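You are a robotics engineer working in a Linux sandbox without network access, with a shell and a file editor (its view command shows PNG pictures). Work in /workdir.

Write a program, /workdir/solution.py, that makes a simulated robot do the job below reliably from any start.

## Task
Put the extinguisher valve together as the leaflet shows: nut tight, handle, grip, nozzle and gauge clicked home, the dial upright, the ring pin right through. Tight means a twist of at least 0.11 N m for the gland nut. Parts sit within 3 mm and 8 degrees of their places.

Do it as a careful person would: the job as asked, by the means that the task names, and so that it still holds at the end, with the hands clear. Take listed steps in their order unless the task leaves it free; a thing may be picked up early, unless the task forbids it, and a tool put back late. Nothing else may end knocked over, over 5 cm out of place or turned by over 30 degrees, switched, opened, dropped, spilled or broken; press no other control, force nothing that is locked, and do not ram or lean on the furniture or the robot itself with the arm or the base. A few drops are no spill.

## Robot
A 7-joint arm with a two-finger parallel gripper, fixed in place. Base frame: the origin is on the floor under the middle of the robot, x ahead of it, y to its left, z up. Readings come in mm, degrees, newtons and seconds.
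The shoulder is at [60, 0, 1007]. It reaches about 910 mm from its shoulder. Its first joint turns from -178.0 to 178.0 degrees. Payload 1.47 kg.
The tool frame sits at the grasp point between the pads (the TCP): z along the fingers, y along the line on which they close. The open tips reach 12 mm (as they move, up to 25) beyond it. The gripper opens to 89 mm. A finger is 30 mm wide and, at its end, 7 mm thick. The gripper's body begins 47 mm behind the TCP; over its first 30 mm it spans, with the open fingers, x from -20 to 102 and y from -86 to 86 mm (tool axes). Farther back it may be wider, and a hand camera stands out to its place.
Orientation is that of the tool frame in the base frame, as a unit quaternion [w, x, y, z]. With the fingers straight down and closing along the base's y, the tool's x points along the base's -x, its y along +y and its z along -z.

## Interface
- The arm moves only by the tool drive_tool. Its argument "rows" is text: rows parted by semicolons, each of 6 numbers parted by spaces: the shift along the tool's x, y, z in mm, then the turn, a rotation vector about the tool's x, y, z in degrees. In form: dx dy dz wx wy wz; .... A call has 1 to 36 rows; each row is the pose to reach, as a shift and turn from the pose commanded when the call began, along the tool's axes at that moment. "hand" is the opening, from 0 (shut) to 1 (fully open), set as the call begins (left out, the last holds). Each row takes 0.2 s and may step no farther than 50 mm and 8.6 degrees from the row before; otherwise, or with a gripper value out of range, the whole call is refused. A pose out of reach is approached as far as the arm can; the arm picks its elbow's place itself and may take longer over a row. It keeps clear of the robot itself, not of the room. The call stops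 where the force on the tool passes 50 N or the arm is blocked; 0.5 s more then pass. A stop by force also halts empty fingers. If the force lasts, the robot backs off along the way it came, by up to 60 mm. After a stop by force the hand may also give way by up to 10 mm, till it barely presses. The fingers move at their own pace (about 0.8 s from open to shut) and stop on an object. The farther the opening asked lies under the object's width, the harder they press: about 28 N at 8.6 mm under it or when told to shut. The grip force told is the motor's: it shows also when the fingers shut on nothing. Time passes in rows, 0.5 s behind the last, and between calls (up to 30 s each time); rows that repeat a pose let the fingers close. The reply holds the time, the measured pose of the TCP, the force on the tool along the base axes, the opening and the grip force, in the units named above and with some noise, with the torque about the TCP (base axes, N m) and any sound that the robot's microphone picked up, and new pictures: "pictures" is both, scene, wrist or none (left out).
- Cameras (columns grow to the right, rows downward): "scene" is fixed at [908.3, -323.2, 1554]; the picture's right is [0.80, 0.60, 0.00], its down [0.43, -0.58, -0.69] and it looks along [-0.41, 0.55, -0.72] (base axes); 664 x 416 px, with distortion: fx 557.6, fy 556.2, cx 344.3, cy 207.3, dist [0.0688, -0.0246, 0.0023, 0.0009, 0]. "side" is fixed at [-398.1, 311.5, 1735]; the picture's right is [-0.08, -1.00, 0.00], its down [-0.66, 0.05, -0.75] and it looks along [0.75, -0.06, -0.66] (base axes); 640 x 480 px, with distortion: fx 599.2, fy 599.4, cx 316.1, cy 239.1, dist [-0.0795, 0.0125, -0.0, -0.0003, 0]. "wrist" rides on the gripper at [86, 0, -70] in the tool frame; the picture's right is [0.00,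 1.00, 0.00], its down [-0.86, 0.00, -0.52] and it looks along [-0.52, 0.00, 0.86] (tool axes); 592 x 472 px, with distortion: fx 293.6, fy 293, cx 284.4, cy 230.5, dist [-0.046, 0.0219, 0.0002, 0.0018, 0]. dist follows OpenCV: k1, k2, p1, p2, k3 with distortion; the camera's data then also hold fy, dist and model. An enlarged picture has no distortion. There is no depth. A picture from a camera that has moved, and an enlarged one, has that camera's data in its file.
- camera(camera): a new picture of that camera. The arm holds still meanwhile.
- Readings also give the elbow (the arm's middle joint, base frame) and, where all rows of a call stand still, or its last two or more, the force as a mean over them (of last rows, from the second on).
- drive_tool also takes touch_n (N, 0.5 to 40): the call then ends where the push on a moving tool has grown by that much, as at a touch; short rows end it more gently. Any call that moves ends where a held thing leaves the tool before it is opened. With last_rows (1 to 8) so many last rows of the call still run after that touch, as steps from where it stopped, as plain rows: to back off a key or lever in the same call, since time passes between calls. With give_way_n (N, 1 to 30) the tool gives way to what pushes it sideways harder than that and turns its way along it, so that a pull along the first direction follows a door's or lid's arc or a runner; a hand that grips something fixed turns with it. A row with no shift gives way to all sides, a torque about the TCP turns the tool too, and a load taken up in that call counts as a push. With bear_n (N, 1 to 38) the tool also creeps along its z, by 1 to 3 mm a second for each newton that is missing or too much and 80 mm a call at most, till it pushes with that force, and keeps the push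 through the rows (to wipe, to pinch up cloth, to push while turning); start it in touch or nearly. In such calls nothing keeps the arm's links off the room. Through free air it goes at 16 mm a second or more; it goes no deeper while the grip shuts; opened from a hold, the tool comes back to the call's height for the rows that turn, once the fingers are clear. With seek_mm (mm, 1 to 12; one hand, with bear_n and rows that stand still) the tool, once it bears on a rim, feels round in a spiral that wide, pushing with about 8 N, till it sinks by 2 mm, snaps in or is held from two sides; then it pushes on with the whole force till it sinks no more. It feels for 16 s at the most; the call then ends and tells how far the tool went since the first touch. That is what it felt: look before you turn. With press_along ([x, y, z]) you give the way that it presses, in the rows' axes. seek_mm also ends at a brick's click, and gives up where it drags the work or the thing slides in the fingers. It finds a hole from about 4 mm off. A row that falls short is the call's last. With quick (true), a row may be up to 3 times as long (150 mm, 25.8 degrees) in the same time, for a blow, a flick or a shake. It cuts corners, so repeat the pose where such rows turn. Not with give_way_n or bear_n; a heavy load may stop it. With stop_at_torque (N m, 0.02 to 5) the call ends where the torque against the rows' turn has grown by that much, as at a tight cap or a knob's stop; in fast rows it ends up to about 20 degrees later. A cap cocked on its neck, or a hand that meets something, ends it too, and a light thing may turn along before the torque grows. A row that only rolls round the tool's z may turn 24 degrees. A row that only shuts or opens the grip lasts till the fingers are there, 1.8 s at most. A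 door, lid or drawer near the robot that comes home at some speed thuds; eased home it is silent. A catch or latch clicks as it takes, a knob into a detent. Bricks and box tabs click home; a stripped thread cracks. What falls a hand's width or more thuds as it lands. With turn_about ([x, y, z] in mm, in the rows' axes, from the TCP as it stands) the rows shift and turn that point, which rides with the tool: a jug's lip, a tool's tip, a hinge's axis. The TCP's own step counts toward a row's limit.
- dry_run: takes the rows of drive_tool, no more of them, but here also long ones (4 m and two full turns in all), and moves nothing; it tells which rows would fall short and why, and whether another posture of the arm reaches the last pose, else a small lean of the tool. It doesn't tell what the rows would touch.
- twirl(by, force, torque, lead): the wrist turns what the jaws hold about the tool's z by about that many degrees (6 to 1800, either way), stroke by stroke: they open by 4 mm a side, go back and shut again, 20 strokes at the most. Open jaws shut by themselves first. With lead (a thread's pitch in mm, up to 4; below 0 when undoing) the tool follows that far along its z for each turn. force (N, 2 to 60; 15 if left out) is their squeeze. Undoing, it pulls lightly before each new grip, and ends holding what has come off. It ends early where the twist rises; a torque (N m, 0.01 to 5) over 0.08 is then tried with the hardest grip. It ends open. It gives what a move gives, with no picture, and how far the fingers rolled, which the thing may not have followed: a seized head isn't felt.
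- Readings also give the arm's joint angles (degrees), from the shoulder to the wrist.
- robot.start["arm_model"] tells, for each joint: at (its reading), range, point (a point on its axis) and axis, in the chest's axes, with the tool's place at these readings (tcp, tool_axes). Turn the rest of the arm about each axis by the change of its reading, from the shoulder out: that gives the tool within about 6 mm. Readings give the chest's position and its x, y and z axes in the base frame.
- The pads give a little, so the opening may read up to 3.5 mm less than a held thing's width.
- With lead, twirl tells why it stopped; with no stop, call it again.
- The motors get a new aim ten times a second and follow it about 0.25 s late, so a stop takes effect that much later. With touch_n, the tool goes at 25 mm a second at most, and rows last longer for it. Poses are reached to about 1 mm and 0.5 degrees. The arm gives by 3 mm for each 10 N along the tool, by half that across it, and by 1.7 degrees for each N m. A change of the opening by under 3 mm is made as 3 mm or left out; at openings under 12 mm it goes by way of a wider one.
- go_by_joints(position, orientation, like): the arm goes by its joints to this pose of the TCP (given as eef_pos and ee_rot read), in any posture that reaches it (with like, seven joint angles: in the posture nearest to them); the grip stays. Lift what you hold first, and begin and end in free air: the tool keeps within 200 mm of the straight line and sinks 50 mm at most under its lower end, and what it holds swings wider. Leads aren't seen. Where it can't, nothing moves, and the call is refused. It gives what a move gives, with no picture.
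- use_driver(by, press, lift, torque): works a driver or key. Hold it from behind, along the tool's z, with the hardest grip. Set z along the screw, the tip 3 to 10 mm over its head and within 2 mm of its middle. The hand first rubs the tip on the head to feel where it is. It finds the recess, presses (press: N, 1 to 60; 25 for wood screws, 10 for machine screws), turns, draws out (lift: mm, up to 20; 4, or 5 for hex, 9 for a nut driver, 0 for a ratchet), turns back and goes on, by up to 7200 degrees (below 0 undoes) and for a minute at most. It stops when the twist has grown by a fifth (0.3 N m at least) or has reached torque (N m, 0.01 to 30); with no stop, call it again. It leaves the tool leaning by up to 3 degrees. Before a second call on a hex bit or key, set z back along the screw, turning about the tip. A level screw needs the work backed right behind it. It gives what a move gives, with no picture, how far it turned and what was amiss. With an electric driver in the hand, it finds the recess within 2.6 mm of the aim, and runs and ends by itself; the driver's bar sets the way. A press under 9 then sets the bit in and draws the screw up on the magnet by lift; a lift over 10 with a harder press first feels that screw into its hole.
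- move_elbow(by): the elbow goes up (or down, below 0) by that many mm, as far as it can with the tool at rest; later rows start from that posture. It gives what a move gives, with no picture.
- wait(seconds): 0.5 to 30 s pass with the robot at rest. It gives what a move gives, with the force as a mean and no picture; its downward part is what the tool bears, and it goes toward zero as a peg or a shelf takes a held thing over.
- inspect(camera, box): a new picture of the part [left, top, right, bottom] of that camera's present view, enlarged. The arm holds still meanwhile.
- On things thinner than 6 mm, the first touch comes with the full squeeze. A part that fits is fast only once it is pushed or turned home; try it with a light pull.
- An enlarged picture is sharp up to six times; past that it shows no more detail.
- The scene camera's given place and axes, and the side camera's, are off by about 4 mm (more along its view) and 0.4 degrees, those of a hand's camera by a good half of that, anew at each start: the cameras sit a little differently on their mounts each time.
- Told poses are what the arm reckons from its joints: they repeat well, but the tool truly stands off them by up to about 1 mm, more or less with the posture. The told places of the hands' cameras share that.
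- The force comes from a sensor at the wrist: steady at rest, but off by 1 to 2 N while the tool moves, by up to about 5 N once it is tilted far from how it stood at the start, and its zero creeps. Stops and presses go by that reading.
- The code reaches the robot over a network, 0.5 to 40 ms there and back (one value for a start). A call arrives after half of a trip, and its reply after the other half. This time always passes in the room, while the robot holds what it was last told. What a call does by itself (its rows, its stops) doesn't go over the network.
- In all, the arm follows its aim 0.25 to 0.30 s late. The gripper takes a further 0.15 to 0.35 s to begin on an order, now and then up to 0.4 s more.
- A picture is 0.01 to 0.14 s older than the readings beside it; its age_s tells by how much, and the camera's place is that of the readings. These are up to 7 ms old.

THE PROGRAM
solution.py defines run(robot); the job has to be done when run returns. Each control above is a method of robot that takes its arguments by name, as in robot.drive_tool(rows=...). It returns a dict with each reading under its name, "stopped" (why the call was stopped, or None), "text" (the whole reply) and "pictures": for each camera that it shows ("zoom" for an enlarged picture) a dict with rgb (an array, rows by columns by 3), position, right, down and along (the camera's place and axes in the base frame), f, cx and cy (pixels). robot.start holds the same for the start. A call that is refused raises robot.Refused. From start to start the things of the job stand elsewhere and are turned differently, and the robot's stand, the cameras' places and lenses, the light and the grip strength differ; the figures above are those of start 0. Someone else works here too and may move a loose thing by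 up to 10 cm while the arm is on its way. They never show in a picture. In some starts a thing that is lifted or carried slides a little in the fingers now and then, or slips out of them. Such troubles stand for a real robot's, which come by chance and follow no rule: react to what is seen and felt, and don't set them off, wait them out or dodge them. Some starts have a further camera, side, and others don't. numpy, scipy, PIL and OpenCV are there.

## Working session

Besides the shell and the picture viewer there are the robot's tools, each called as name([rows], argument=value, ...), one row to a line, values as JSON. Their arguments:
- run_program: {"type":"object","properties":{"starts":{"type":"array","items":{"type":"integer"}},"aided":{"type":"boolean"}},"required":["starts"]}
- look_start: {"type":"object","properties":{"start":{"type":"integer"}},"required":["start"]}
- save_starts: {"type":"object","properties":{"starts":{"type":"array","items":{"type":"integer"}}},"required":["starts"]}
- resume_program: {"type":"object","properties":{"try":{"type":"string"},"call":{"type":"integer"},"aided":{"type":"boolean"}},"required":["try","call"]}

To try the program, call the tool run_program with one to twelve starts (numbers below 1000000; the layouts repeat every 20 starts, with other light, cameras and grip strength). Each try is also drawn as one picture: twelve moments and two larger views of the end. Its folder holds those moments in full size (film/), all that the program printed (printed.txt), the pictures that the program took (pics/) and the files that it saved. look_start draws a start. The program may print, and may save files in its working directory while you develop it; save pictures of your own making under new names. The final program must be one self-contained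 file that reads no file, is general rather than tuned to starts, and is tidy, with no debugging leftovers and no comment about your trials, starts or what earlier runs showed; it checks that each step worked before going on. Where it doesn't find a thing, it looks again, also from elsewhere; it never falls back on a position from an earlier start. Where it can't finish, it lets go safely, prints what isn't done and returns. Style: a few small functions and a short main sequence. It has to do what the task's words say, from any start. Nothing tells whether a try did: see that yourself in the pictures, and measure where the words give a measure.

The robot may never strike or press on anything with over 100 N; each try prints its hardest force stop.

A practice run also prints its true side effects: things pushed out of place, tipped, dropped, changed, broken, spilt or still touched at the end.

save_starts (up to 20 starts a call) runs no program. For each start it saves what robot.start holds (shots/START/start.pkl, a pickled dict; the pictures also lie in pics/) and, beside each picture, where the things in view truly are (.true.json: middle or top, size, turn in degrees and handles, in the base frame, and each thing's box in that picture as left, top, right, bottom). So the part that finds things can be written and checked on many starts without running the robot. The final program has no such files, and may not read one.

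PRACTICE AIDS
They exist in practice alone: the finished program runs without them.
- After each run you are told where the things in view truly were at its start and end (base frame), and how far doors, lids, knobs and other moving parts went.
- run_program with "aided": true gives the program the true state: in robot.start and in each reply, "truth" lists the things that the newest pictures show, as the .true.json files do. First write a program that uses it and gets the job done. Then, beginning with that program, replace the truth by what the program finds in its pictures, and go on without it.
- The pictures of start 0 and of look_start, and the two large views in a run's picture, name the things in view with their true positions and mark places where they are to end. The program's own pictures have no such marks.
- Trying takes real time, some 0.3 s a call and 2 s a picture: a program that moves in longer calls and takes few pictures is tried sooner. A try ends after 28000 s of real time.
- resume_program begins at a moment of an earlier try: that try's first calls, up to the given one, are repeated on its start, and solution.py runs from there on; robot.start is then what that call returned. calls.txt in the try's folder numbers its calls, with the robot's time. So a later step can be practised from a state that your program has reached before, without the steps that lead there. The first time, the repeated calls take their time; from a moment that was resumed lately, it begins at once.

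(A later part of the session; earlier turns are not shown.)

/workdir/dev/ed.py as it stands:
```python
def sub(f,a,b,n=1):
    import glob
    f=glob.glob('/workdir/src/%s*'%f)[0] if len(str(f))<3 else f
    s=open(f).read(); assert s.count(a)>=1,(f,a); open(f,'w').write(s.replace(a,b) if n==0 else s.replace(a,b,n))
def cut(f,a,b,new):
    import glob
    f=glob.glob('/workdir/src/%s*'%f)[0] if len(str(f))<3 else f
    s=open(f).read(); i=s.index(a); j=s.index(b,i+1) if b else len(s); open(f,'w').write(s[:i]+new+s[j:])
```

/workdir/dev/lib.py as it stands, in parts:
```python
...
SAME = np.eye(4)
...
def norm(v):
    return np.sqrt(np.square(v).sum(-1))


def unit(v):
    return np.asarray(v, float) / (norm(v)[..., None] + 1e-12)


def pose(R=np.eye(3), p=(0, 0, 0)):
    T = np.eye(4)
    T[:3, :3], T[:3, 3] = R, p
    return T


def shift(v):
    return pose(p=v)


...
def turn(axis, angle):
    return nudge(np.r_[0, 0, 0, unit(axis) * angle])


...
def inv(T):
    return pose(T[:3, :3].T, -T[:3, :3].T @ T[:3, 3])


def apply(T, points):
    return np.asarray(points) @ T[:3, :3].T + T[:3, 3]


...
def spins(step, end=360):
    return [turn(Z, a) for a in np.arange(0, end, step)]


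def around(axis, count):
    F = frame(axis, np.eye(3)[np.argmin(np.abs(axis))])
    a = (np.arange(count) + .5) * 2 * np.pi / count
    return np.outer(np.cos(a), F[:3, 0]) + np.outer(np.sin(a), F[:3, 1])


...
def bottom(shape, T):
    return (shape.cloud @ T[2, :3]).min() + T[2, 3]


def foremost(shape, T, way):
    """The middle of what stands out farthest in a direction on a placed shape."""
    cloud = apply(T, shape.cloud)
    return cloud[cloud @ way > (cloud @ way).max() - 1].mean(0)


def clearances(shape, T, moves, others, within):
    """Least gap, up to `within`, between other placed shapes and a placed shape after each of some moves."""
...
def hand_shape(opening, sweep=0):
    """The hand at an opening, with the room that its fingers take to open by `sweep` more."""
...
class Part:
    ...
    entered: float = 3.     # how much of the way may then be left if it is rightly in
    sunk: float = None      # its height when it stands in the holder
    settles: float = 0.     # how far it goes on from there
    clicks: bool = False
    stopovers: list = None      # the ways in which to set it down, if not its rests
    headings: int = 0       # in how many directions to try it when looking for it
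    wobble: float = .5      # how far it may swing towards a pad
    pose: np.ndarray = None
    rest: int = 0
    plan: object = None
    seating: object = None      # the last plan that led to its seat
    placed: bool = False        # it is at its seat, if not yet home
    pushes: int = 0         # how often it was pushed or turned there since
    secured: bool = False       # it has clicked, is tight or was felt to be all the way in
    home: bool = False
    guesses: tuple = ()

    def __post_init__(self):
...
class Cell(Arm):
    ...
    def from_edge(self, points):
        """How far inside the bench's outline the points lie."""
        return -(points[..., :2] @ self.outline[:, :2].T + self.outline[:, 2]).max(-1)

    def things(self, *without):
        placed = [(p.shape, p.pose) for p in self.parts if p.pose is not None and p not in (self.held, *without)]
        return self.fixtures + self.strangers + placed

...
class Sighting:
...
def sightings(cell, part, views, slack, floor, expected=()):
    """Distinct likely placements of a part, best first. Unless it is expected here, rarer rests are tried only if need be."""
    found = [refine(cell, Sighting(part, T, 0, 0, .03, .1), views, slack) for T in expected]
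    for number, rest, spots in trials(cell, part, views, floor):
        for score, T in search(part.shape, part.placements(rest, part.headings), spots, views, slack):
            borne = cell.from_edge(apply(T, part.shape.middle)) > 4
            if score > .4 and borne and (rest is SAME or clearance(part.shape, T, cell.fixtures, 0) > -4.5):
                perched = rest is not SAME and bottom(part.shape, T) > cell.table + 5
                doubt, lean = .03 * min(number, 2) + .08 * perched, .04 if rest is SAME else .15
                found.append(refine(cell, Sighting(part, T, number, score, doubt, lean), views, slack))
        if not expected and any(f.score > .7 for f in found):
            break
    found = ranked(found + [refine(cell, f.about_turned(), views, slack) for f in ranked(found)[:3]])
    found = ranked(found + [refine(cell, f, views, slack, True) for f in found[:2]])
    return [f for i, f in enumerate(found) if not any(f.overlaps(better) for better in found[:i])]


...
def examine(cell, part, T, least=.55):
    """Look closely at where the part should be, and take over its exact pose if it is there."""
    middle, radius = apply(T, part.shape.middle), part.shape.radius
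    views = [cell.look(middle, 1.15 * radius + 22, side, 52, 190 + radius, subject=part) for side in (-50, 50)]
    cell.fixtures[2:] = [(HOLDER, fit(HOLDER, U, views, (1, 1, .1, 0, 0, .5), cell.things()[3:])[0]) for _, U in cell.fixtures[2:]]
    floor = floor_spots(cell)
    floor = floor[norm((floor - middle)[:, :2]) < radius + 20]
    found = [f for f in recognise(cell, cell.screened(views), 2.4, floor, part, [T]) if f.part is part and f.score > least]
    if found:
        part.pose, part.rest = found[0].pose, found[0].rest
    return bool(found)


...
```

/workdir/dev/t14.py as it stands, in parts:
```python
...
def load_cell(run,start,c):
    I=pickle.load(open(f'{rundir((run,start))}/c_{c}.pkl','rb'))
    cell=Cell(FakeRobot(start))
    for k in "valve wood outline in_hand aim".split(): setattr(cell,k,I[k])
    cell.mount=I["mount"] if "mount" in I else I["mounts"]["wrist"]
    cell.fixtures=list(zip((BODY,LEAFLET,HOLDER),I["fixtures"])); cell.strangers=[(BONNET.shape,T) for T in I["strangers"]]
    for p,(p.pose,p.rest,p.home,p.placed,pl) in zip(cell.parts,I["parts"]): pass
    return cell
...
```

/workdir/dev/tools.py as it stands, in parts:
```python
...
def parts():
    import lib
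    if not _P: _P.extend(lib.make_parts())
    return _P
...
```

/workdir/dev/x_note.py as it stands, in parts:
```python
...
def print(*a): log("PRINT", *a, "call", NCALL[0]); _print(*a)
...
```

```bash
cd /workdir && cat dev/x_log.py dev/x_note.py dev/t23.py; sed -n 1,60p dev/t14.py
```

```text
import pickle, time
np.set_printoptions(precision=2, suppress=True, linewidth=200)
LOG = open('log.txt', 'w')
def log(*a): LOG.write(' '.join(map(str, a)) + '\n'); LOG.flush()
TRUTH, PICS, T0 = {}, [], time.time()
KNOWN = ('stopped', 'text', 'time_s', 'eef_pos', 'ee_rot', 'force', 'torque', 'gripper_width', 'grip_force', 'joint angles', 'elbow', 'chest position', 'chest axes', 'truth', 'pictures', "heard", "joints allow a turn about the tool's z of", "mean force")
_call = Arm.call
NCALL, HELD = [0], []
def _logged(self, control, **k):
    try: r = _call(self, control, **k); NCALL[0] += 1
    except Trouble as e:
        log("  REFUSED %d" % NCALL[0], e, "from q", self.q, {a: np.round(b, 2) for a, b in k.items() if a != "rows"}); raise
    for t in r.get("truth", []): TRUTH[t["name"] + (str([round(c / 20) for c in t["centre"][:2]]) if t["name"].startswith("tap") else "")] = t
    if "gripper_width" in r:
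        V = getattr(self, "valve", SAME)
        extra = ""
        with suppress(IndexError, AttributeError):
            part = self.held or [p for p in self.parts if not p.home][0]; t = truth_of(part); c = np.array(t["centre"])
            extra = "| %s %s/%s" % (apply(inv(V), c).round(0), t.get("tilt", 0), t.get("yaw"))
            if self.held: extra += " tool %s" % apply(inv(self.T), c).round(1); HELD.append((NCALL[0], part.name, self.T, c, t.get("tilt", 0), t.get("yaw"), self.opening)); pickle.dump(HELD, open("held.pkl", "wb"))
        log("    %d [%s] t=%.1f r=%d" % (NCALL[0], control[:5], r["time_s"], time.time() - T0), apply(inv(V), r["eef_pos"]).round(1), "w", r["gripper_width"], "F", (V[:3, :3].T @ self.force).round(1), extra, r.get("heard", ""), (r["stopped"] or "")[:60], [(k, r[k]) for k in r if k not in KNOWN and not k.startswith("stopped")] or "")
    elif control == "inspect":
        p = dict(r["pictures"]["zoom"]); ok, p["rgb"] = cv2.imencode(".png", p["rgb"])
        pickle.dump(dict(picture=p, hand=self.T, opening=self.opening, camera=k["camera"], mount=self.mount, q=self.q, truth=r.get("truth"), valve=getattr(self, "valve", None)), open("v_%03d.pkl" % len(PICS), "wb"))
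        log("    %d [picture %d]" % (NCALL[0], len(PICS))); PICS.append(1)
    return r
Arm.call = _logged
def truth_of(part):
    return [v for k, v in TRUTH.items() if part.name.split()[-1] in k and not k.startswith('tap')][0]
NOTES = []
def note(what, part=None, T=None, score=0, before=None):
    cell = CELL[0]
    if what == "plan":
        p = part; pl = p.plan
        return log("PLAN", p.name, "rest", p.rest, "SEAT" if pl.seating else "STOPOVER", "%.1f" % pl.cost, "w", pl.group.width, "tilts", [int(angle((U @ pl.grasp)[:3, 2], -Z)) for U in pl.poses], "at", apply(inv(cell.valve), apply(p.pose, p.shape.middle)).round(0), "call", NCALL[0])
    if T is None: return log("  " + what, "clicked" * cell.clicked, "call", NCALL[0])
    V = pose(cell.valve[:3, :3]); mid = part.shape.middle if part else 70 * Z
    d = apply(T, mid) - apply(before, mid); s = "  %s %s p%d %.2f moved %s turn %s" % (what, part.name.split()[-1] if part else "", len(PICS) - 1, score, apply(inv(V), d).round(1), twist(inv(before) @ T)[3:].round(1))
    t = None
    if part and TRUTH:
        with suppress(IndexError):
            t = truth_of(part); e = np.array(t["centre"]) - apply(T, mid); s += " err %s tilt %s/%.0f" % (apply(inv(V), e).round(1), t.get("tilt"), angle(T[:3, 2], Z))
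    log(s)
    names = {id(BODY): "BODY", id(LEAFLET): "LEAFLET", id(HOLDER): "HOLDER", id(BONNET.shape): "BONNET", **{id(p.shape): i for i, p in enumerate(cell.parts)}}
    pic = len(PICS) - 1
    if what == "inhand" and EXTRA: fixed_pictures(cell, (apply(T, mid) + apply(cell.valve, 70 * Z)) / 2 if norm(apply(T, mid) - apply(cell.valve, 70 * Z)) < 120 else apply(T, mid), 70)
    NOTES.append(dict(what=what, part=part and cell.parts.index(part), T=T, before=before, score=score, pic=pic, truth=t, hand=cell.T, wood=cell.wood, valve=cell.valve, things=[(names[id(s)], U) for s, U in cell.things(part)]))
    pickle.dump(NOTES, open("notes.pkl", "wb"))
CELL, EXTRA = [], False
def fixed_pictures(cell, point, radius, tag=None):
    for camera, lens in cell.robot.start["pictures"].items():
        if camera == "wrist": continue
        local = apply(inv(told_pose(lens)), point); size = np.array(lens["rgb"].shape[1::-1])
        half = size * np.clip(lens["f"] * radius / max(local[2], 1) / size[1], 1 / 12, .49)
        middle = np.clip([lens["cx"], lens["cy"]] + lens["f"] * local[:2] / max(local[2], 1), half, size - half)
        if tag: log(tag, camera, len(PICS))
        cell.call("inspect", camera=camera, box=[int(v) for v in np.r_[middle - half, middle + half]])
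_stock = take_stock
def take_stock(cell, side):
    first = cell.outline is None
    _stock(cell, side)
    if EXTRA and first: fixed_pictures(cell, apply(cell.valve, 50 * Z), 80, "CALIB")
def save(cell, tag):
    pickle.dump(dict(valve=cell.valve, mount=cell.mount, lenses={k: dict(v, rgb=v['rgb'].shape) for k, v in cell.robot.start['pictures'].items()}, wood=cell.wood, outline=cell.outline, fixtures=[T for _, T in cell.fixtures], strangers=[T for _, T in cell.strangers],
        parts=[(p.pose, p.rest, p.home, p.placed, p.plan and dict(vars(p.plan), group=p.holds.index(p.plan.group))) for p in cell.parts], start={k: v for k, v in cell.start.items() if k != "pictures"}, held=cell.parts.index(cell.held) if cell.held else None, in_hand=cell.in_hand, aim=cell.aim), open("c_%d.pkl" % NCALL[0], "wb"))
    log("CHECKPOINT", tag, NCALL[0])
def restore(robot, path):
    I = pickle.load(open(path, "rb")); now = robot.start; robot.start = dict(I["start"], **{k: v for k, v in now.items() if k != "pictures"}); robot.start["pictures"] = {}
    NCALL[0] = int(path.split("_")[-1][:-4])
    cell = Cell(robot); cell.start = I["start"]
    for k in "valve wood outline in_hand aim".split(): setattr(cell, k, I[k])
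    cell.mount = I["mount"] if "mount" in I else I["mounts"]["wrist"]
    robot.start["pictures"] = {k: dict(v, rgb=np.zeros(v["rgb"], np.uint8)) for k, v in I["lenses"].items()}
    cell.fixtures = list(zip((BODY, LEAFLET, HOLDER), I["fixtures"])); cell.strangers = [(BONNET.shape, T) for T in I["strangers"]]
    for p, (p.pose, p.rest, p.home, p.placed, pl) in zip(cell.parts, I["parts"]):
        p.plan = pl and Plan(**dict(pl, group=p.holds[min(pl["group"], len(p.holds) - 1)])); p.secured = p.home; p.seating = p.plan if p.plan and p.plan.seating else None
    cell.held = None if I["held"] is None else cell.parts[I["held"]]
    return cell
_init = Cell.__init__
def _cell(self, robot): CELL.append(self); self.start = robot.start; _init(self, robot)
Cell.__init__ = _cell
_advance = advance_part
def advance_part(cell, part): save(cell, part.name); _advance(cell, part)
_print = print
def print(*a): log("PRINT", *a, "call", NCALL[0]); _print(*a)
_run = run
def run(robot):
    import traceback, resource
    try: _run(robot)
    except Exception: log("CRASH", traceback.format_exc()[-900:])
    log("END calls", NCALL[0], "real %d s" % (time.time() - T0), "cpu %d s" % time.process_time(), "rss", resource.getrusage(0).ru_maxrss // 1000, "home", "".join("01"[int(p.home)] for p in CELL[0].parts))
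"""t23.py RUN START CHECKPOINT PART: replay choose_plan"""
from tools import *
from lib import *
from t14 import load_cell
from t11 import desc
import time
run,start,c,pi=map(int,sys.argv[1:5])
cell=load_cell(run,start,c); p=cell.parts[pi]
print('pose',apply(inv(cell.valve),apply(p.pose,p.shape.middle)).round(0),'axis',(p.pose[:3,2]@cell.valve[:3,:3]).round(2),'r',norm((p.pose[:3,3]-cell.chain.shoulder)[:2]).round(),'bottom',round(bottom(p.shape,p.pose)-cell.table,1),'shoulder',apply(inv(cell.valve),cell.chain.shoulder).round())
print([(apply(inv(cell.valve),apply(T,s.middle)).round(0).tolist()) for s,T in cell.things(p) if norm(apply(T,s.middle)-p.pose[:3,3])<200])
here=Site(cell,p,p.pose)
ok=[(round(float((g.costs+here.rate(n).min(0)).min()),1),int(angle((p.pose@g.grasp)[:3,2],-Z)),int(angle(g.grasp[:3,2],-Z)),int(angle((p.pose@g.grasp)[:3,1],Z))) for n,g in enumerate(p.holds) if np.isfinite(here.rate(n)).any()]
print(len(p.holds),np.isfinite(here.strain).any(1).sum(),sorted(ok)[:12])
t=time.time()
try: print(desc(choose_plan(cell,p)),time.time()-t)
except Trouble as e: print(e)
"""t14.py RUN START CHECKPOINT FIRSTPIC [sheet]: replay a survey"""
from tools import *
import lib
from lib import *
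def load_cell(run,start,c):
    I=pickle.load(open(f'{rundir((run,start))}/c_{c}.pkl','rb'))
    cell=Cell(FakeRobot(start))
    for k in "valve wood outline in_hand aim".split(): setattr(cell,k,I[k])
    cell.mount=I["mount"] if "mount" in I else I["mounts"]["wrist"]
    cell.fixtures=list(zip((BODY,LEAFLET,HOLDER),I["fixtures"])); cell.strangers=[(BONNET.shape,T) for T in I["strangers"]]
    for p,(p.pose,p.rest,p.home,p.placed,pl) in zip(cell.parts,I["parts"]): pass
    return cell
if __name__=='__main__':
    run,start,c,p0=map(int,sys.argv[1:5])
    cell=load_cell(run,start,c)
    views=cell.screened([getview((run,start),k,None,cell.wood) for k in range(p0,p0+12)])
    if len(sys.argv)>5: sheet([v.rgb for v in views],'v/a.png',4,(400,320),list(range(p0,p0+12)))
    find_fixtures(cell,views)
    print('outline',len(cell.outline),[apply(inv(cell.valve),T[:3,3]).round(0) for _,T in cell.fixtures])
    fl=apply(inv(cell.valve),floor_spots(cell)); print(fl.min(0),fl.max(0))
    for f in recognise(cell,views,3,floor_spots(cell)): print(f.part.name,f.rest,'%.2f'%f.score,apply(inv(cell.valve),f.middle).round(0))
    print({t['name']:apply(inv(cell.valve),t['centre']).round(0).tolist() for t in views[0].raw['truth']})
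```

```bash
cd /workdir && for d in runs/023_start2 runs/024_start18 runs/030_start1 runs/036_start47 runs/036_start53 runs/036_start54; do echo "== $d"; grep -n -B5 'PRINT.*slipped' $d/log.txt | grep -v picture | sed -E 's/r=[0-9]+ //; s/F \[[^]]*\]//; s/tool \[[^]]*\]//' | cut -c1-130; done
```

```text
== runs/023_start2
292-  pregrasp pin p52 0.65 moved [0.1 0.4 0. ] turn [0. 0. 0.] err [-0.5  1.2  0.4] tilt 4/1
293-    248 [drive] t=510.9 [133.06  78.95 114.12] w 12.7    
294-    249 [drive] t=513.6 [140.35  76.78  85.52] w 12.7    
295-    250 [drive] t=515.0 [140.35  76.78  85.62] w 4.0    
296-    251 [drive] t=516.4 [140.28  77.27 110.12] w 0.0   stopped in row 3: the held thing left the tool; the commande 
297:PRINT the ring pin slipped out of the fingers; trying again call 251
== runs/024_start18
225-    195 [drive] t=403.6 [-138.6   87.    79. ] w 54.3  | [-101.   75.   19.] 90/104.0   
226-    196 [drive] t=406.3 [-135.6   77.4   50.8] w 54.3  | [-101.   75.   19.] 90/104.0   
227-    197 [drive] t=408.2 [-135.6   77.5   51. ] w 45.9  | [-100.   75.   19.] 90/104.0   
228-    198 [drive] t=409.4 [-135.5   77.2   75.8] w 35.1  | [-96.  93.  17.] 90/106.0   stopped in row 3: the held thing left the
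229-    199 [drive] t=411.0 [-135.3   76.7  202.1] w 0.0  | [-96.  93.  17.] 90/106.0    
230:PRINT the handle slipped out of the fingers; trying again call 199
--
332-    288 [drive] t=563.2 [-98.9 113.8  57.3] w 54.8  | [-140.   79.   19.] 90/0.0   
333-    289 [drive] t=566.0 [-123.7  114.4   40. ] w 54.8  | [-140.   79.   19.] 90/0.0   
334-    290 [drive] t=568.1 [-123.6  114.4   40. ] w 45.9  | [-141.   79.   19.] 90/0.0   
335-    291 [drive] t=569.2 [-124.4  113.9   64.8] w 45.9  | [-141.   79.   44.] 90/0.0    
336-    292 [drive] t=571.0 [-123.4  114.6  189.9] w 0.0  | [-88. 104.  19.] 90/-7.0   stopped in row 5: the held thing left the t
337:PRINT the handle slipped out of the fingers; trying again call 292
== runs/030_start1
144-    126 [drive] t=215.3 [  11.3 -119.4   28.6] w 35.3  | [  11. -119.    8.] 0/66.0   
145-    127 [drive] t=216.7 [  11.3 -119.4   28.7] w 27.4  | [  11. -119.    8.] 0/66.0   
146-    128 [drive] t=217.9 [  11.3 -119.4   53.1] w 27.4  | [  11. -119.   32.] 0/66.0    
147-    129 [drive] t=219.1 [  11.1 -119.1  134.5] w 27.4  | [  11. -119.  114.] 0/66.0    
148-    130 [go_by] t=220.5 [  2.7 -12.2 157.5] w 0.0  | [ 135. -253. -142.] 85/59.0  thud the held thing left the tool; the comma
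149:PRINT the gland nut slipped out of the fingers; trying again call 130
== runs/036_start47
300-  pregrasp pin p59 0.98 moved [-0.  -0.3  0. ] turn [0.  0.  0.1] err [0.6 1.8 1.3] tilt 4/4
301-    255 [drive] t=530.8 [172.1  -2.4 105.2] w 13.3  | [146.   0.  41.] 4/-54.0   
302-    256 [drive] t=533.5 [154.9  -0.1  80.8] w 13.3  | [146.   0.  41.] 4/-54.0   
303-    257 [drive] t=534.9 [154.9  -0.2  80.8] w 4.0  | [146.  -0.  41.] 3/-55.0   
304-    258 [drive] t=536.2 [153.8  -0.6 105.9] w 0.0  | [143.  -0.  41.] 8/-58.0   stopped in row 3: the held thing left the tool
305:PRINT the ring pin slipped out of the fingers; trying again call 258
== runs/036_start53
71-    68 [drive] t=110.8 [ 116.6 -117.5   65.3] w 23.1  | [ 117. -117.   13.] 0/171.0   
72-    69 [drive] t=113.5 [ 116.9 -117.4   35.8] w 23.1  | [ 117. -117.   13.] 0/171.0   
73-    70 [drive] t=114.7 [ 116.9 -117.4   35.8] w 15.0  | [ 117. -117.   13.] 0/171.0   
74-    71 [drive] t=115.9 [ 116.6 -117.4   60.6] w 15.0  | [ 117. -117.   38.] 0/171.0    
75-    72 [drive] t=117.3 [ 117.  -117.2  141.1] w 0.0  | [ 116. -118.   13.] 0/155.0   stopped in row 3: the held thing left the 
76:PRINT the spring slipped out of the fingers; trying again call 72
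== runs/036_start54
274-    240 [drive] t=502.3 [-172.3   48.4   76.7] w 46.0  | [-181.   81.   27.] 0/-120.0   
275-    241 [drive] t=505.0 [-172.6   47.8   47.2] w 46.0  | [-181.   81.   27.] 0/-120.0   
276-    242 [drive] t=506.7 [-172.4   48.9   47.5] w 37.6  | [-182.   81.   27.] 0/-121.0   
277-    243 [drive] t=507.8 [-172.2   48.3   72.4] w 37.6  | [-182.   81.   52.] 0/-121.0    
278-    244 [drive] t=509.0 [-172.2   49.   152.9] w 0.0  | [-183.   69.   27.] 0/-124.0   stopped in row 3: the held thing left t
279:PRINT the handle slipped out of the fingers; trying again call 244
--
371-    323 [drive] t=664.2 [-159.3  -87.6   65.9] w 37.2  | [-167. -117.    8.] 0/29.0   
372-    324 [drive] t=665.2 [-159.1  -88.2   66.3] w 37.2  | [-167. -117.    8.] 0/29.0   
373-    325 [drive] t=667.9 [-159.   -88.4   37. ] w 37.2  | [-167. -117.    8.] 0/29.0   
374-    326 [drive] t=669.2 [-159.   -88.2   37.2] w 28.0  | [-167. -117.    8.] 0/29.0   
375-    327 [drive] t=670.6 [-158.9  -88.3   61.6] w 0.0  | [-164. -115.    8.] 0/28.0   stopped in row 3: the held thing left the
376:PRINT the grip slipped out of the fingers; trying again call 327
```

```bash
cd /workdir && grep 'CHECKPOINT ring' runs/039_start64/log.txt | head -3; grep 'CHECKPOINT ring' runs/039_start69/log.txt | head -3; grep -h 'DROPPED' runs/039_start{64,66,69,70,79,41}/log.txt | cut -c9-100 | grep -v 'pin\|gauge'
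```

```text
CHECKPOINT ring pin 311
CHECKPOINT ring pin 342
CHECKPOINT ring pin 373
CHECKPOINT ring pin 497
CHECKPOINT ring pin 528
CHECKPOINT ring pin 561
spring from [ -0.   0. 122.] to [ 0. -0. 76.] 0 call 77
stem from [  0.  -0. 129.] to [  0.  -0. 101.] 0 call 102
gland nut from [  1.   1. 138.] to [  0.  -0. 103.] 0 call 133
handle from [-34.   0. 106.] to [-33.  -0. 106.] 0 call 202
grip from [-30.   0. 133.] to [-34.  -1. 118.] 23 call 242
spring from [  0.   0. 122.] to [-1. -0. 76.] 0 call 74
stem from [  0.  -0. 129.] to [  1.  -1. 101.] 0 call 102
gland nut from [   3. -124.  113.] to [  65. -150.    8.] 180 call 186
handle from [-32.   1. 114.] to [-40.   1. 106.] 24 call 349
grip from [-29.   0. 157.] to [-35.   1. 118.] 23 call 397
spring from [ -0.  -1. 123.] to [  1.   7. 106.] 67 call 77
stem from [  0.   0. 101.] to [ -0.   2. 101.] 0 call 134
gland nut from [  8. -85. 158.] to [  9. -84. 159.] 0 call 162
handle from [-32.   1. 106.] to [-33.   1. 106.] 0 call 386
grip from [-30.   1. 134.] to [-33.   3. 119.] 24 call 425
spring from [ -0.  -0. 122.] to [ 0.  0. 77.] 0 call 71
stem from [-30. 105. 128.] to [-64.  99.   8.] 98 call 93
gland nut from [  11. -106.  113.] to [-20. -82.   9.] 180 call 210
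handle from [-32.   0. 158.] to [-29. -37. 103.] 43 call 361
spring from [  1.   0. 101.] to [ 3.  0. 76.] 0 call 84
stem from [  27. -106.  127.] to [  28. -148.    7.] 98 call 105
gland nut from [  1.  -0. 102.] to [  3.   0. 103.] 0 call 222
handle from [276. -98. 132.] to [291. -88.  27.] 0 call 288
grip from [-29.   1. 134.] to [-29.   1. 119.] 24 call 484
nozzle from [65. -0. 60.] to [68. 19. 17.] 102 call 1000
stem from [ -0.   2. 101.] to [ -1.   1. 100.] 0 call 102
handle from [-32.   2. 157.] to [  -9. -125.   17.] 90 call 205
grip from [-29.   0. 147.] to [-32.   0. 118.] 24 call 322
```

```bash
cd /workdir && cat > dev/t33.py <<'EOF'
"""t33.py RUN START CHECKPOINT PART: replay the choice in draw_clear"""
from tools import *
from lib import *
from t14 import load_cell
run,start,c,pi=map(int,sys.argv[1:5])
cell=load_cell(run,start,c); part=cell.parts[pi]; p=part
print('pose',apply(inv(cell.valve),apply(p.pose,p.shape.middle)).round(0),'axis',(p.pose[:3,2]@cell.valve[:3,:3]).round(2),'r',norm((p.pose[:3,3]-cell.chain.shoulder)[:2]).round(),'bottom',round(bottom(p.shape,p.pose)-cell.table,1),'shoulder',apply(inv(cell.valve),cell.chain.shoulder).round())
print([(apply(inv(cell.valve),apply(T,s.middle)).round(0).tolist()) for s,T in cell.things(p) if norm(apply(T,s.middle)-p.pose[:3,3])<200])
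top, hand, ways, others = foremost(part.shape, part.pose, Z), hand_shape(0), 25 * around(Z, 16), cell.things(part)
room = clearances(part.shape, part.pose, ways, others, 25) + clearances(part.shape, part.pose, ways / 2, others, 2)
way = ways[np.argmax(room - 25 * (cell.from_edge(top + 2 * ways) < 20) - ways @ unit(top - cell.chain.shoulder) / 10)]
print('top',apply(inv(cell.valve),top).round(),'way',(way@cell.valve[:3,:3]).round())
leans = [SAME] + [turn(axis, lean) for axis in around(Z, 8) for lean in (20, 40, 55)]
turns = [L @ turn(X, 180) @ S for L in leans for S in spins(30)]
goals = [shift(top - foremost(hand, R, -Z)) @ R for R in turns]
postures, strain = cell.chain.postures(goals, cell.table)
path = np.array([20 * Z, 10 * Z, 0 * Z, way / 2, way, way + 15 * Z, way + 30 * Z])
gaps = np.array([clearances(hand, T, path, others, 10).min() if np.isfinite(s) else 0 for T, s in zip(goals, strain)])
print(np.isfinite(strain).sum(), np.sort(gaps)[-5:].round(1))
EOF
dev/py dev/t33.py 39 64 373 5; dev/py dev/t33.py 39 69 561 5; grep -A40 'CHECKPOINT ring pin 528' runs/039_start69/log.txt | grep -v 'picture\|go_by\|drive' | head; grep 'DRAG' runs/039_start69/log.txt | wc -l
```

```text
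pose [-52.  21.   2.] axis [-0.97 -0.25 -0.  ] r 583.0 bottom -0.0 shoulder [-185. -527.  257.]
[[0.0, 0.0, 49.0], [143.0, -74.0, 12.0], [0.0, 0.0, 76.0], [0.0, -0.0, 101.0], [0.0, 0.0, 97.0], [-32.0, 0.0, 104.0], [-29.0, 0.0, 132.0]]
top [-52.  21.   3.] way [-5. 25.  0.]
244 [0. 0. 0. 0. 0.]
pose [348.  33.   2.] axis [-0.86  0.51  0.  ] r 798.0 bottom -0.1 shoulder [-192. -543.  257.]
[[359.0, -20.0, 9.0], [359.0, 120.0, 8.0], [360.0, 50.0, 9.0], [306.0, 69.0, 12.0], [275.0, -13.0, 9.0]]
top [347.  33.   3.] way [-25.  -5.  -0.]
55 [0. 0. 0. 0. 0.]
CHECKPOINT ring pin 528
  DRAG clicked call 561
PRINT the fingers cannot get at the ring pin; trying again call 561
CHECKPOINT ring pin 561
18
```

```bash
cd /workdir && ls runs/038_start64 | grep -v '^v_\|^c_' ; grep -h 'final gauge\|final nozzle\|final pin' runs/03[168]_*/log.txt runs/039_start79/log.txt | sed -E 's/ +/ /g' | sort | cut -c1-130
```

```text
calls.txt
film
film.png
held.pkl
log.txt
notes.pkl
pics
printed.txt
solution.py
 final gauge p105 0.86 moved [-0. 0.2 0.3] turn [ 0.3 -0.1 0.2] err [-0.5 0.6 0.9] tilt 90/90
 final gauge p109 0.89 moved [0.1 0.3 0.3] turn [0.3 0.1 0.1] err [ 0.2 -0. 1.4] tilt 90/90
 final gauge p111 0.90 moved [0. 0.1 0.2] turn [ 0.6 -0.1 -0.4] err [-0.2 0.4 0.7] tilt 90/91
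 final gauge p119 0.92 moved [0.1 0.2 0.2] turn [ 0.3 -0.1 0.5] err [-0.2 -0.1 0.7] tilt 90/90
 final gauge p127 0.89 moved [-0. -0.1 0.5] turn [ 0.1 -0.2 0.2] err [0.3 0.3 1.2] tilt 90/90
 final gauge p138 0.92 moved [0.1 0.1 0.2] turn [ 0.2 -0.2 0.6] err [-0.1 -0.1 0.6] tilt 90/90
 final gauge p234 0.23 moved [-0.3 -1. -0.6] turn [ 0. -0.3 -0. ] err [ -5.3 -121.8 -44.2] tilt 90/90
 final gauge p256 0.86 moved [0. 0.1 0.3] turn [ 0.5 0.3 -0. ] err [1.8 0.1 0.9] tilt 90/90
 final gauge p311 0.85 moved [-0.1 0.1 0.1] turn [ 0.1 0.1 -0.1] err [2. 0.1 1.1] tilt 90/90
 final gauge p68 0.87 moved [ 0. -0.1 0.4] turn [ 0.5 0.1 -0.2] err [0.7 0. 0.7] tilt 90/91
 final gauge p68 0.89 moved [ 0. -0. 0.1] turn [ 0.4 -0.3 -0.2] err [-0.5 -0.1 -0.2] tilt 90/90
 final gauge p68 0.92 moved [-0. -1. -0.2] turn [ 0.6 0.1 -0.4] err [ 0.5 -0.1 0.5] tilt 90/91
 final gauge p68 0.93 moved [ 0. -0.1 0.2] turn [-0. -0.2 0.3] err [ 0. -0.3 0.8] tilt 90/90
 final gauge p70 0.93 moved [ 0.1 -0.1 0.1] turn [ 0.4 0.3 -0.3] err [ 0.5 -1. 0.2] tilt 90/90
 final gauge p71 0.91 moved [-0. -1.4 -0.3] turn [ 0.4 -0.3 0.4] err [ 0.7 -0.9 1.4] tilt 90/90
 final gauge p71 0.94 moved [-0. -0.1 0.2] turn [0.1 0. 0.2] err [-0. -0.5 0.8] tilt 90/90
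 final gauge p72 0.88 moved [-0. 0.1 0.2] turn [ 0.5 0. -0.2] err [-0.1 0.7 1.3] tilt 90/90
 final gauge p72 0.89 moved [-0.1 -0.2 0.4] turn [ 0.7 0. -0.3] err [ 0.4 -0.6 0.8] tilt 90/91
 final gauge p73 0.94 moved [-0.1 -0.1 0.1] turn [0.2 0.2 0.4] err [ 0.7 -0.8 0.9] tilt 90/90
 final gauge p78 0.89 moved [0.1 0.3 0.2] turn [0.2 0.1 0.4] err [ 1. -0.6 0.8] tilt 90/90
 final gauge p82 0.82 moved [-0.1 0.1 0.3] turn [ 0.9 0.3 -0. ] err [ 0.8 -0.2 0.7] tilt 90/91
 final gauge p82 0.85 moved [ 0. -0.1 0.2] turn [ 0.3 -0.3 -0.2] err [-0.5 -0.1 -0.3] tilt 90/90
 final gauge p82 0.88 moved [-0. 0. 0.2] turn [-0. -0.2 0.3] err [ 0.1 -0.4 0.8] tilt 90/90
 final gauge p84 0.87 moved [ 0. -0.1 -0. ] turn [-0.7 -0.8 -0.2] err [ 0.5 -1. 0.3] tilt 90/89
 final gauge p85 0.89 moved [ 0. -1.1 -0.2] turn [0.3 0. 0.3] err [-0.6 0.4 1.5] tilt 90/90
 final gauge p85 0.93 moved [-0. -0.1 0.2] turn [ 0.1 -0. 0.2] err [-0. -0.5 0.8] tilt 90/90
 final gauge p86 0.82 moved [-0. -0.1 0.3] turn [-0.2 -0.4 -0.2] err [ 0.4 -0.7 0.8] tilt 90/90
 final gauge p86 0.91 moved [-0. -0. 0.3] turn [ 0.1 -0.1 -0.2] err [-0.1 0.8 1.2] tilt 90/90
 final gauge p87 0.86 moved [0. 0.2 0.2] turn [ 0.4 -0.1 0.2] err [-0.5 0.6 1. ] tilt 90/90
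 final gauge p89 0.89 moved [-0. -0.1 0.2] turn [ 0.3 -0.3 0.5] err [ 0.7 -0.8 0.8] tilt 90/90
 final gauge p96 0.86 moved [ 0.1 -0. 0.2] turn [-0.2 -0.5 0.2] err [ 1.1 -0.2 0.7] tilt 90/90
 final gauge p97 0.89 moved [-0. 0.1 0.2] turn [ 0.5 -0.1 -0.4] err [-0.1 0.4 0.7] tilt 90/91
 final nozzle p103 0.90 moved [-0.1 0.5 -0.7] turn [ 0.9 -0.8 0. ] err [0.3 0.1 0.6] tilt 91/91
 final nozzle p119 0.96 moved [ 0.3 -0.2 -0.7] turn [-1.8 -2.1 -0. ] err [-0.6 -0.1 1.5] tilt 93/92
 final nozzle p130 0.83 moved [-0.1 0.3 0.1] turn [ 0.1 -0.1 0.1] err [-0.6 -0.6 0.8] tilt 90/90
 final nozzle p261 0.26 moved [ 0.7 0.5 -0.3] turn [ 0.2 -0.1 0. ] err [ 19.1 18.8 -42.6] tilt 102/90
 final nozzle p279 0.26 moved [ 0.3 -0.4 -0.3] turn [ 0. -0.3 -0. ] err [ 28.1 43.6 -50.5] tilt 86/90
 final nozzle p281 0.32 moved [ 0.2 -0.5 -0.5] turn [0.1 0.5 0. ] err [ 28.2 43.8 -50.4] tilt 86/90
 final nozzle p305 0.89 moved [ 0.5 -0.7 1.7] turn [-0.9 2.8 -0.1] err [2.3 0.2 1.5] tilt 86/87
 final nozzle p74 0.95 moved [ 0.2 -0.2 0.1] turn [-0.2 -1.2 -0.1] err [0.7 0.2 1. ] tilt 90/91
 final nozzle p74 0.96 moved [ 0.1 -0.4 -0.1] turn [-1.1 -0.1 -0.1] err [-0.3 0.3 0. ] tilt 91/91
 final nozzle p74 0.96 moved [ 4. -0.6 -1.6] turn [-2.9 -2.9 -0. ] err [-0.6 -0.5 0.5] tilt 94/94
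 final nozzle p76 0.92 moved [ 0.1 0.1 -0.4] turn [-0.5 -0.7 -0. ] err [ 0.7 -1.1 0.7] tilt 91/91
 final nozzle p76 0.95 moved [-0. 0. -0.3] turn [-0.8 -1.4 -0. ] err [-0.6 -0.1 0.3] tilt 91/92
 final nozzle p77 0.96 moved [-0.1 -0.1 -0.1] turn [-0.7 -1. -0. ] err [-0.4 -0.3 1.1] tilt 91/91
 final nozzle p78 0.69 moved [0.6 0.2 0.3] turn [0.4 0.4 0. ] err [ 0.3 -1.8 1.9] tilt 87/90
 final nozzle p78 0.93 moved [ 0.3 -0.3 1.1] turn [-0.9 2. -0. ] err [-0.9 0.5 1.4] tilt 87/88
 final nozzle p79 0.93 moved [ 3.8 -1. 0. ] turn [-3. 0.3 -0. ] err [ 0.7 -0.7 1. ] tilt 90/90
 final nozzle p81 0.91 moved [ 0. 0. -0.3] turn [-0.8 -0.5 -0. ] err [ 0.9 -0.9 1.4] tilt 91/90
 final nozzle p88 0.90 moved [ 0.2 -0. -0.7] turn [-0.7 -1.6 0. ] err [ 1.2 -0.1 0.6] tilt 92/92
 final nozzle p97 0.88 moved [-0.1 0.6 -0.3] turn [-0. -0.3 0. ] err [-1. 1.1 1.5] tilt 91/90
 final pin p103 0.75 moved [0.1 0.5 0.1] turn [-0. 0. -2.5] err [-0.7 1.4 1.2] tilt 93/90
 final pin p109 0.97 moved [-0.4 0.6 -0.4] turn [-1.1 0.4 -1.2] err [ 0.2 -0.3 1.3] tilt 93/91
 final pin p113 0.77 moved [0. 0.2 0.1] turn [ 0.2 -0. -2.5] err [-0.3 -0.5 0.8] tilt 93/90
 final pin p125 0.79 moved [-0. 0.7 -0.6] turn [-0.6 0. 2.2] err [-0.6 -0. 2.3] tilt 93/91
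 final pin p136 0.76 moved [-0.1 0.4 0. ] turn [ 0. 0.1 -2.5] err [-0.2 -0.7 0.9] tilt 93/90
 final pin p164 0.19 moved [0.1 1.6 0.2] turn [-0.2 0. 0. ] err [141.1 22.7 -78.1] tilt 8/90
 final pin p229 0.76 moved [0.1 0.1 0.2] turn [-0.4 -0.1 -2.1] err [2.4 0.5 0.9] tilt 93/90
 final pin p309 0.77 moved [ 0. -0.1 0.5] turn [ 0. 0. -1.4] err [2.5 0.7 0.7] tilt 93/90
 final pin p61 0.21 moved [-0.3 0.4 0.1] turn [-0.5 0.3 -0.5] err [155.2 10.2 -77.8] tilt 8/90
 final pin p62 0.70 moved [ 0.1 -0.1 0.3] turn [-0.3 0.1 -1.5] err [-0.2 -0.1 0.7] tilt 93/90
 final pin p62 0.76 moved [-0. -0.1 0. ] turn [-0.1 0.1 -2.9] err [-0.5 -0.3 -0.1] tilt 92/90
 final pin p62 0.76 moved [0.4 0.4 0.1] turn [-1. 0.4 2. ] err [-0.1 -0.9 1. ] tilt 93/91
 final pin p62 0.97 moved [-0.3 0.5 -0.2] turn [-1. 0.5 -1.7] err [ 1.6 -0.2 1.2] tilt 92/91
 final pin p62 0.99 moved [ 0.4 0.5 -0.4] turn [-0.7 -0.4 -1.4] err [-0. -0.4 0.7] tilt 92/91
 final pin p65 0.74 moved [ 0.1 0.6 -0.4] turn [0.5 0.1 2.5] err [-0.2 -0.9 1.3] tilt 93/91
 final pin p65 0.76 moved [ 0.2 0.5 -0.6] turn [-0.7 -0.2 1.9] err [-0.3 -1. 1.6] tilt 92/91
 final pin p66 0.98 moved [ 0.1 0.7 -0.3] turn [1. 0.1 1.6] err [-1. 0.5 1.8] tilt 93/91
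 final pin p72 0.94 moved [-0.1 0.6 -0.5] turn [-0.4 0.1 -0.6] err [ 0.4 -0.4 1.5] tilt 93/90
 final pin p79 0.77 moved [ 0.1 0.5 -0. ] turn [-0.1 0.1 -2.6] err [-0.8 1.4 1.3] tilt 93/90
 final pin p80 0.71 moved [ 0. -0. 0.3] turn [-0.3 0. -1.5] err [-0.1 -0.2 0.6] tilt 93/90
 final pin p80 0.83 moved [-0.1 0.2 -0.2] turn [ 0.2 -0.1 -3.9] err [-0.4 -0.6 0.1] tilt 92/90
 final pin p80 0.94 moved [-0.3 0.5 -0.1] turn [-0.9 0.5 -1.7] err [ 1.6 -0.2 1.2] tilt 92/91
 final pin p82 0.99 moved [ 0.4 0.5 -0.4] turn [-0.7 -0.3 -1.4] err [ 0. -0.5 0.7] tilt 92/91
 final pin p83 0.75 moved [ 0.1 0.5 -0.2] turn [0.8 0.1 2.8] err [-0.1 -0.8 1.1] tilt 93/91
 final pin p84 0.75 moved [0.3 0.6 0.1] turn [-1.3 0.6 2.1] err [ 0. -1.1 1.1] tilt 93/91
 final pin p84 0.98 moved [ 0.1 0.7 -0.3] turn [1.1 0.1 1.5] err [-1. 0.5 1.8] tilt 93/91
 final pin p87 0.77 moved [ 0.1 0.5 -0.7] turn [-0.6 -0.1 1.6] err [-0.2 -1. 1.8] tilt 92/91
 final pin p91 0.95 moved [-0.4 0.7 -0.4] turn [-1. 0.3 -1.1] err [ 0.2 -0.3 1.3] tilt 93/91
 final pin p94 0.93 moved [-0.1 0.6 -0.5] turn [-0.4 0.1 -0.9] err [ 0.4 -0.5 1.4] tilt 93/90
 final pin p95 0.74 moved [-0.2 0.6 -0.5] turn [-0.6 0.2 2.4] err [-0.5 0. 2.2] tilt 93/91
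```

```bash
cd /workdir && for f in $(grep -l 'final nozzle p7[49] 0.9[36] moved \[ *[34]' runs/03[168]_*/log.txt); do echo $f; grep -A200 'PLAN nozzle' $f | grep 'left\|pressed\|tips\|final nozzle\|snap' | sed -E 's/ +/ /g' | cut -c1-150; done
```

```text
runs/031_start10/log.txt
 left 9.0 call 394
 left 8.1 call 406
 left 6.2 call 418
 pressed -4.6 call 431
 final nozzle p79 0.93 moved [ 3.8 -1. 0. ] turn [-3. 0.3 -0. ] err [ 0.7 -0.7 1. ] tilt 90/90
 tips at 4.7 call 448
 460 [drive] t=830.2 r=705 [98.2 1.8 78.7] w 9.7 F [31.3 2. -1.4] | [50. -1. 61.] 90/45.0 snap 
 final nozzle p81 0.91 moved [ 0. 0. -0.3] turn [-0.8 -0.5 -0. ] err [ 0.9 -0.9 1.4] tilt 91/90
runs/038_start64/log.txt
 left 7.8 call 361
 left 6.6 call 373
 pressed -3.0 call 387
 final nozzle p74 0.96 moved [ 4. -0.6 -1.6] turn [-2.9 -2.9 -0. ] err [-0.6 -0.5 0.5] tilt 94/94
 tips at 3.3 call 403
 413 [drive] t=812.0 r=657 [103.2 -1.6 69.3] w 10.4 F [28.3 1.4 0.8] | [49. -0. 60.] 91/-178.0 snap 
 final nozzle p76 0.95 moved [-0. 0. -0.3] turn [-0.8 -1.4 -0. ] err [-0.6 -0.1 0.3] tilt 91/92
```

```bash
cd /workdir && dev/py - <<'EOF'
from ed import *
sub(5,"    rest: int = 0\n","")
sub(7,"    rest: int\n","")
sub(7,"Sighting(part, T, 0, 0, .03, .1)","Sighting(part, T, 0, .03, .1)")
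sub(7,"Sighting(part, T, number, score, doubt, lean)","Sighting(part, T, score, doubt, lean)")
sub(7,"        part.pose, part.rest = found[0].pose, found[0].rest\n","        part.pose = found[0].pose\n")
EOF
sed -i '1i Part.rest = 0' dev/x_note.py 2>/dev/null; head -3 dev/x_note.py; grep -n "Part.rest\|^def note" dev/x_*.py; awk 'length>125 {print FILENAME":"FNR": "length}' src/*.py | wc -l; awk 'length>130 {print FILENAME":"FNR": "$0}' src/*.py; python3 -m pyflakes --version 2>&1 | head -1; grep -n "note(" src/*.py | wc -l
```

```text
Part.rest = 0
def truth_of(part):
    return [v for k, v in TRUTH.items() if part.name.split()[-1] in k and not k.startswith('tap')][0]
dev/x_note.py:1:Part.rest = 0
dev/x_note.py:5:def note(what, part=None, T=None, score=0, before=None):
13
src/5_parts.py:32:         off_centre = ((apply(inv(F), centres)[:, 0] - dx[:, 0]) / 20) ** 2 + seats * ((centres - np.mean(patch, 0))[:, 0] / 5) ** 2
src/5_parts.py:121:                 shift([20, 0, 124]), -Z, 16, 6, 4.5, clicks=True, stopovers=[SAME, turn(X, 42), turn(X, -42), tip(-65), *sides, tip(185.8)])
src/7_find.py:119:         return clearance(self.part.shape, self.pose, [(other.part.shape, other.pose)], 0) < -1.5 or norm(self.middle - other.middle) < 8
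src/7_find.py:202:     cell.fixtures[2:] = [(HOLDER, fit(HOLDER, U, views, (1, 1, .1, 0, 0, .5), cell.things()[3:])[0]) for _, U in cell.fixtures[2:]]
src/8_plan.py:86:     flat = [S @ turn(Z, side) @ shift((out, aside, 19.7)) @ turn(Y, 90) @ turn(Z, 90) for S in spins(180) for side, out, aside in tips]
python3.13: No module named pyflakes
10
```

```bash
cd /workdir && cp -r src /tmp/src_039 && awk 'length>120 {print FILENAME":"FNR": "$0}' src/*.py | cut -d/ -f2- 
```

```text
2_models.py:19:         link = [(inner, tip - 20), (outer + 13, tip - 20), (outer + 20, tip - 42), (elbow, -38), (elbow, -62), (inner, -62)]
2_models.py:38:     return shape.paint("gold", [(0, -17.5, 72), (19.5, 0, 72), (0, 17.5, 60), (-19.5, 0, 60), (13, 0, 88), (-13, 0, 88)])
2_models.py:72:     return shape.paint("bright", [r * d + z * Z for r, z in ((9, 16), (13.3, 5), (13.3, 11), (12, 0)) for d in around(Z, 10)])
2_models.py:129:     return shape.paint("dark", [r * d + z * Z for z, r in ((14, 8), (30, 8.1), (40, 9.4), (50, 10.8)) for d in around(Z, 7)])
3_vision.py:57:         pixels = grid((np.arange(columns) + .5) * self.size[0] / columns, (np.arange(rows) + .5) * self.size[1] / rows, 1)
3_vision.py:71:         return cv2.GaussianBlur(np.sqrt(self.rgb[low[1]:high[1], low[0]:high[0]] + np.float32(8)), (0, 0), max(1, sigma))
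3_vision.py:85:         return [blue, red, ramp(g - r, .35, .6) * ramp(g - b, -.3, -.1), gold * (1 - red), dark, grey * ramp(g, -.35, -.1), wood]
3_vision.py:116:     """For each visible edge point: its place, its plane's normal, the way to the picture's edge, that edge's strength."""
3_vision.py:144: def fit(shape, T, views, play, others=(), axes=None, reaches=(2.5, 1.7, 1.2, .8, .5, .5), mount_play=None, tolerance=.4):
3_vision.py:199:             values = cv2.remap(maps.reshape(-1, maps.shape[2]), u, v + np.float32(kinds * maps.shape[1]), cv2.INTER_NEAREST)
3_vision.py:235:         facing = sorted(views, key=lambda v: angle(middle - v.eye, v.T[:3, 2]) + 40 * (1 - v.read(v.clear, near + 15 * Z).mean()))
4_arm.py:39:         """Cost of postures: infinite at the joints' ends, with a flipped wrist, a low arm or close to the robot's column."""
4_arm.py:131:         if not self.call("drive_tool", rows=";".join(["0 0 0 0 0 0"] * 3), bear_n=8, seek_mm=4, press_along=along)["stopped"]:
4_arm.py:146:         """Push on in steps up to a click, a length or a force over `idle`, giving way to side loads. Returns the force."""
4_arm.py:167:         """Go by the joints to the last pose of a way, in posture q; if that is refused, follow the way in straight moves."""
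5_parts.py:32:         off_centre = ((apply(inv(F), centres)[:, 0] - dx[:, 0]) / 20) ** 2 + seats * ((centres - np.mean(patch, 0))[:, 0] / 5) ** 2
5_parts.py:105:                pinches(axis_patch(3, 15.5), Y, -Z, 27, steep, .4) + pinches(axis_patch(.5, 15.5), Y, -Z, 27, flat, .15, False),
5_parts.py:114:                      for g in pinches(axis_patch(z, z + 21) + (2, 17.3 * k, 0), X, -Z, 45.7, -k * np.array(leans), .4, False)],
5_parts.py:121:                 shift([20, 0, 124]), -Z, 16, 6, 4.5, clicks=True, stopovers=[SAME, turn(X, 42), turn(X, -42), tip(-65), *sides, tip(185.8)])
5_parts.py:130:                  + [g for d in around(Z, 12) for g in pinches(np.outer(range(6, 14), d) + 17 * Z, Z, -d, 16, (0,), .5, False, 2)],
7_find.py:86:         cell.fixtures[2:] = [(HOLDER, fit(HOLDER, holder[0][1], views, (4, 4, .2, 0, 0, 3), reaches=(4, 3, 2, 1.5, 1))[0])]
7_find.py:119:         return clearance(self.part.shape, self.pose, [(other.part.shape, other.pose)], 0) < -1.5 or norm(self.middle - other.middle) < 8
7_find.py:145:     """Distinct likely placements of a part, best first. Unless it is expected here, rarer rests are tried only if need be."""
7_find.py:202:     cell.fixtures[2:] = [(HOLDER, fit(HOLDER, U, views, (1, 1, .1, 0, 0, .5), cell.things()[3:])[0]) for _, U in cell.fixtures[2:]]
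7_find.py:205:     found = [f for f in recognise(cell, cell.screened(views), 2.4, floor, part, [T]) if f.part is part and f.score > least]
8_plan.py:49:     bounds = here.strain.min(1) + there.strain.min(1) + [g.costs.min() if g.seats or not seating else np.inf for g in groups]
8_plan.py:86:     flat = [S @ turn(Z, side) @ shift((out, aside, 19.7)) @ turn(Y, 90) @ turn(Z, 90) for S in spins(180) for side, out, aside in tips]
8_plan.py:112:     """Straight to the seat if that is handy, else by way of the bench; or None. A dial has to be read from above first."""
8_plan.py:113:     here, seat = Site(cell, part, part.pose), Site(cell, part, cell.valve @ part.seat, 1.5 * part.clicks * cell.way(part))
9_job.py:52:     T, score = matched(part.shape, cell.carried, [view], (1.5, .4, 1.5, part.wobble, 1.5, part.wobble), cell.things(), pads)
9_job.py:79:     way = ways[np.argmax(room - 25 * (cell.from_edge(top + 2 * ways) < 20) - ways @ unit(top - cell.chain.shoulder) / 10)]
9_job.py:85:     gaps = np.array([clearances(hand, T, path, others, 10).min() if np.isfinite(s) else 0 for T, s in zip(goals, strain)])
9_job.py:233:     fits = [matched(part.shape, T, views, (3, 3, 3, 8, 8, 8), others) for _, T in sorted(found, key=lambda f: -f[0])[:5]]
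```

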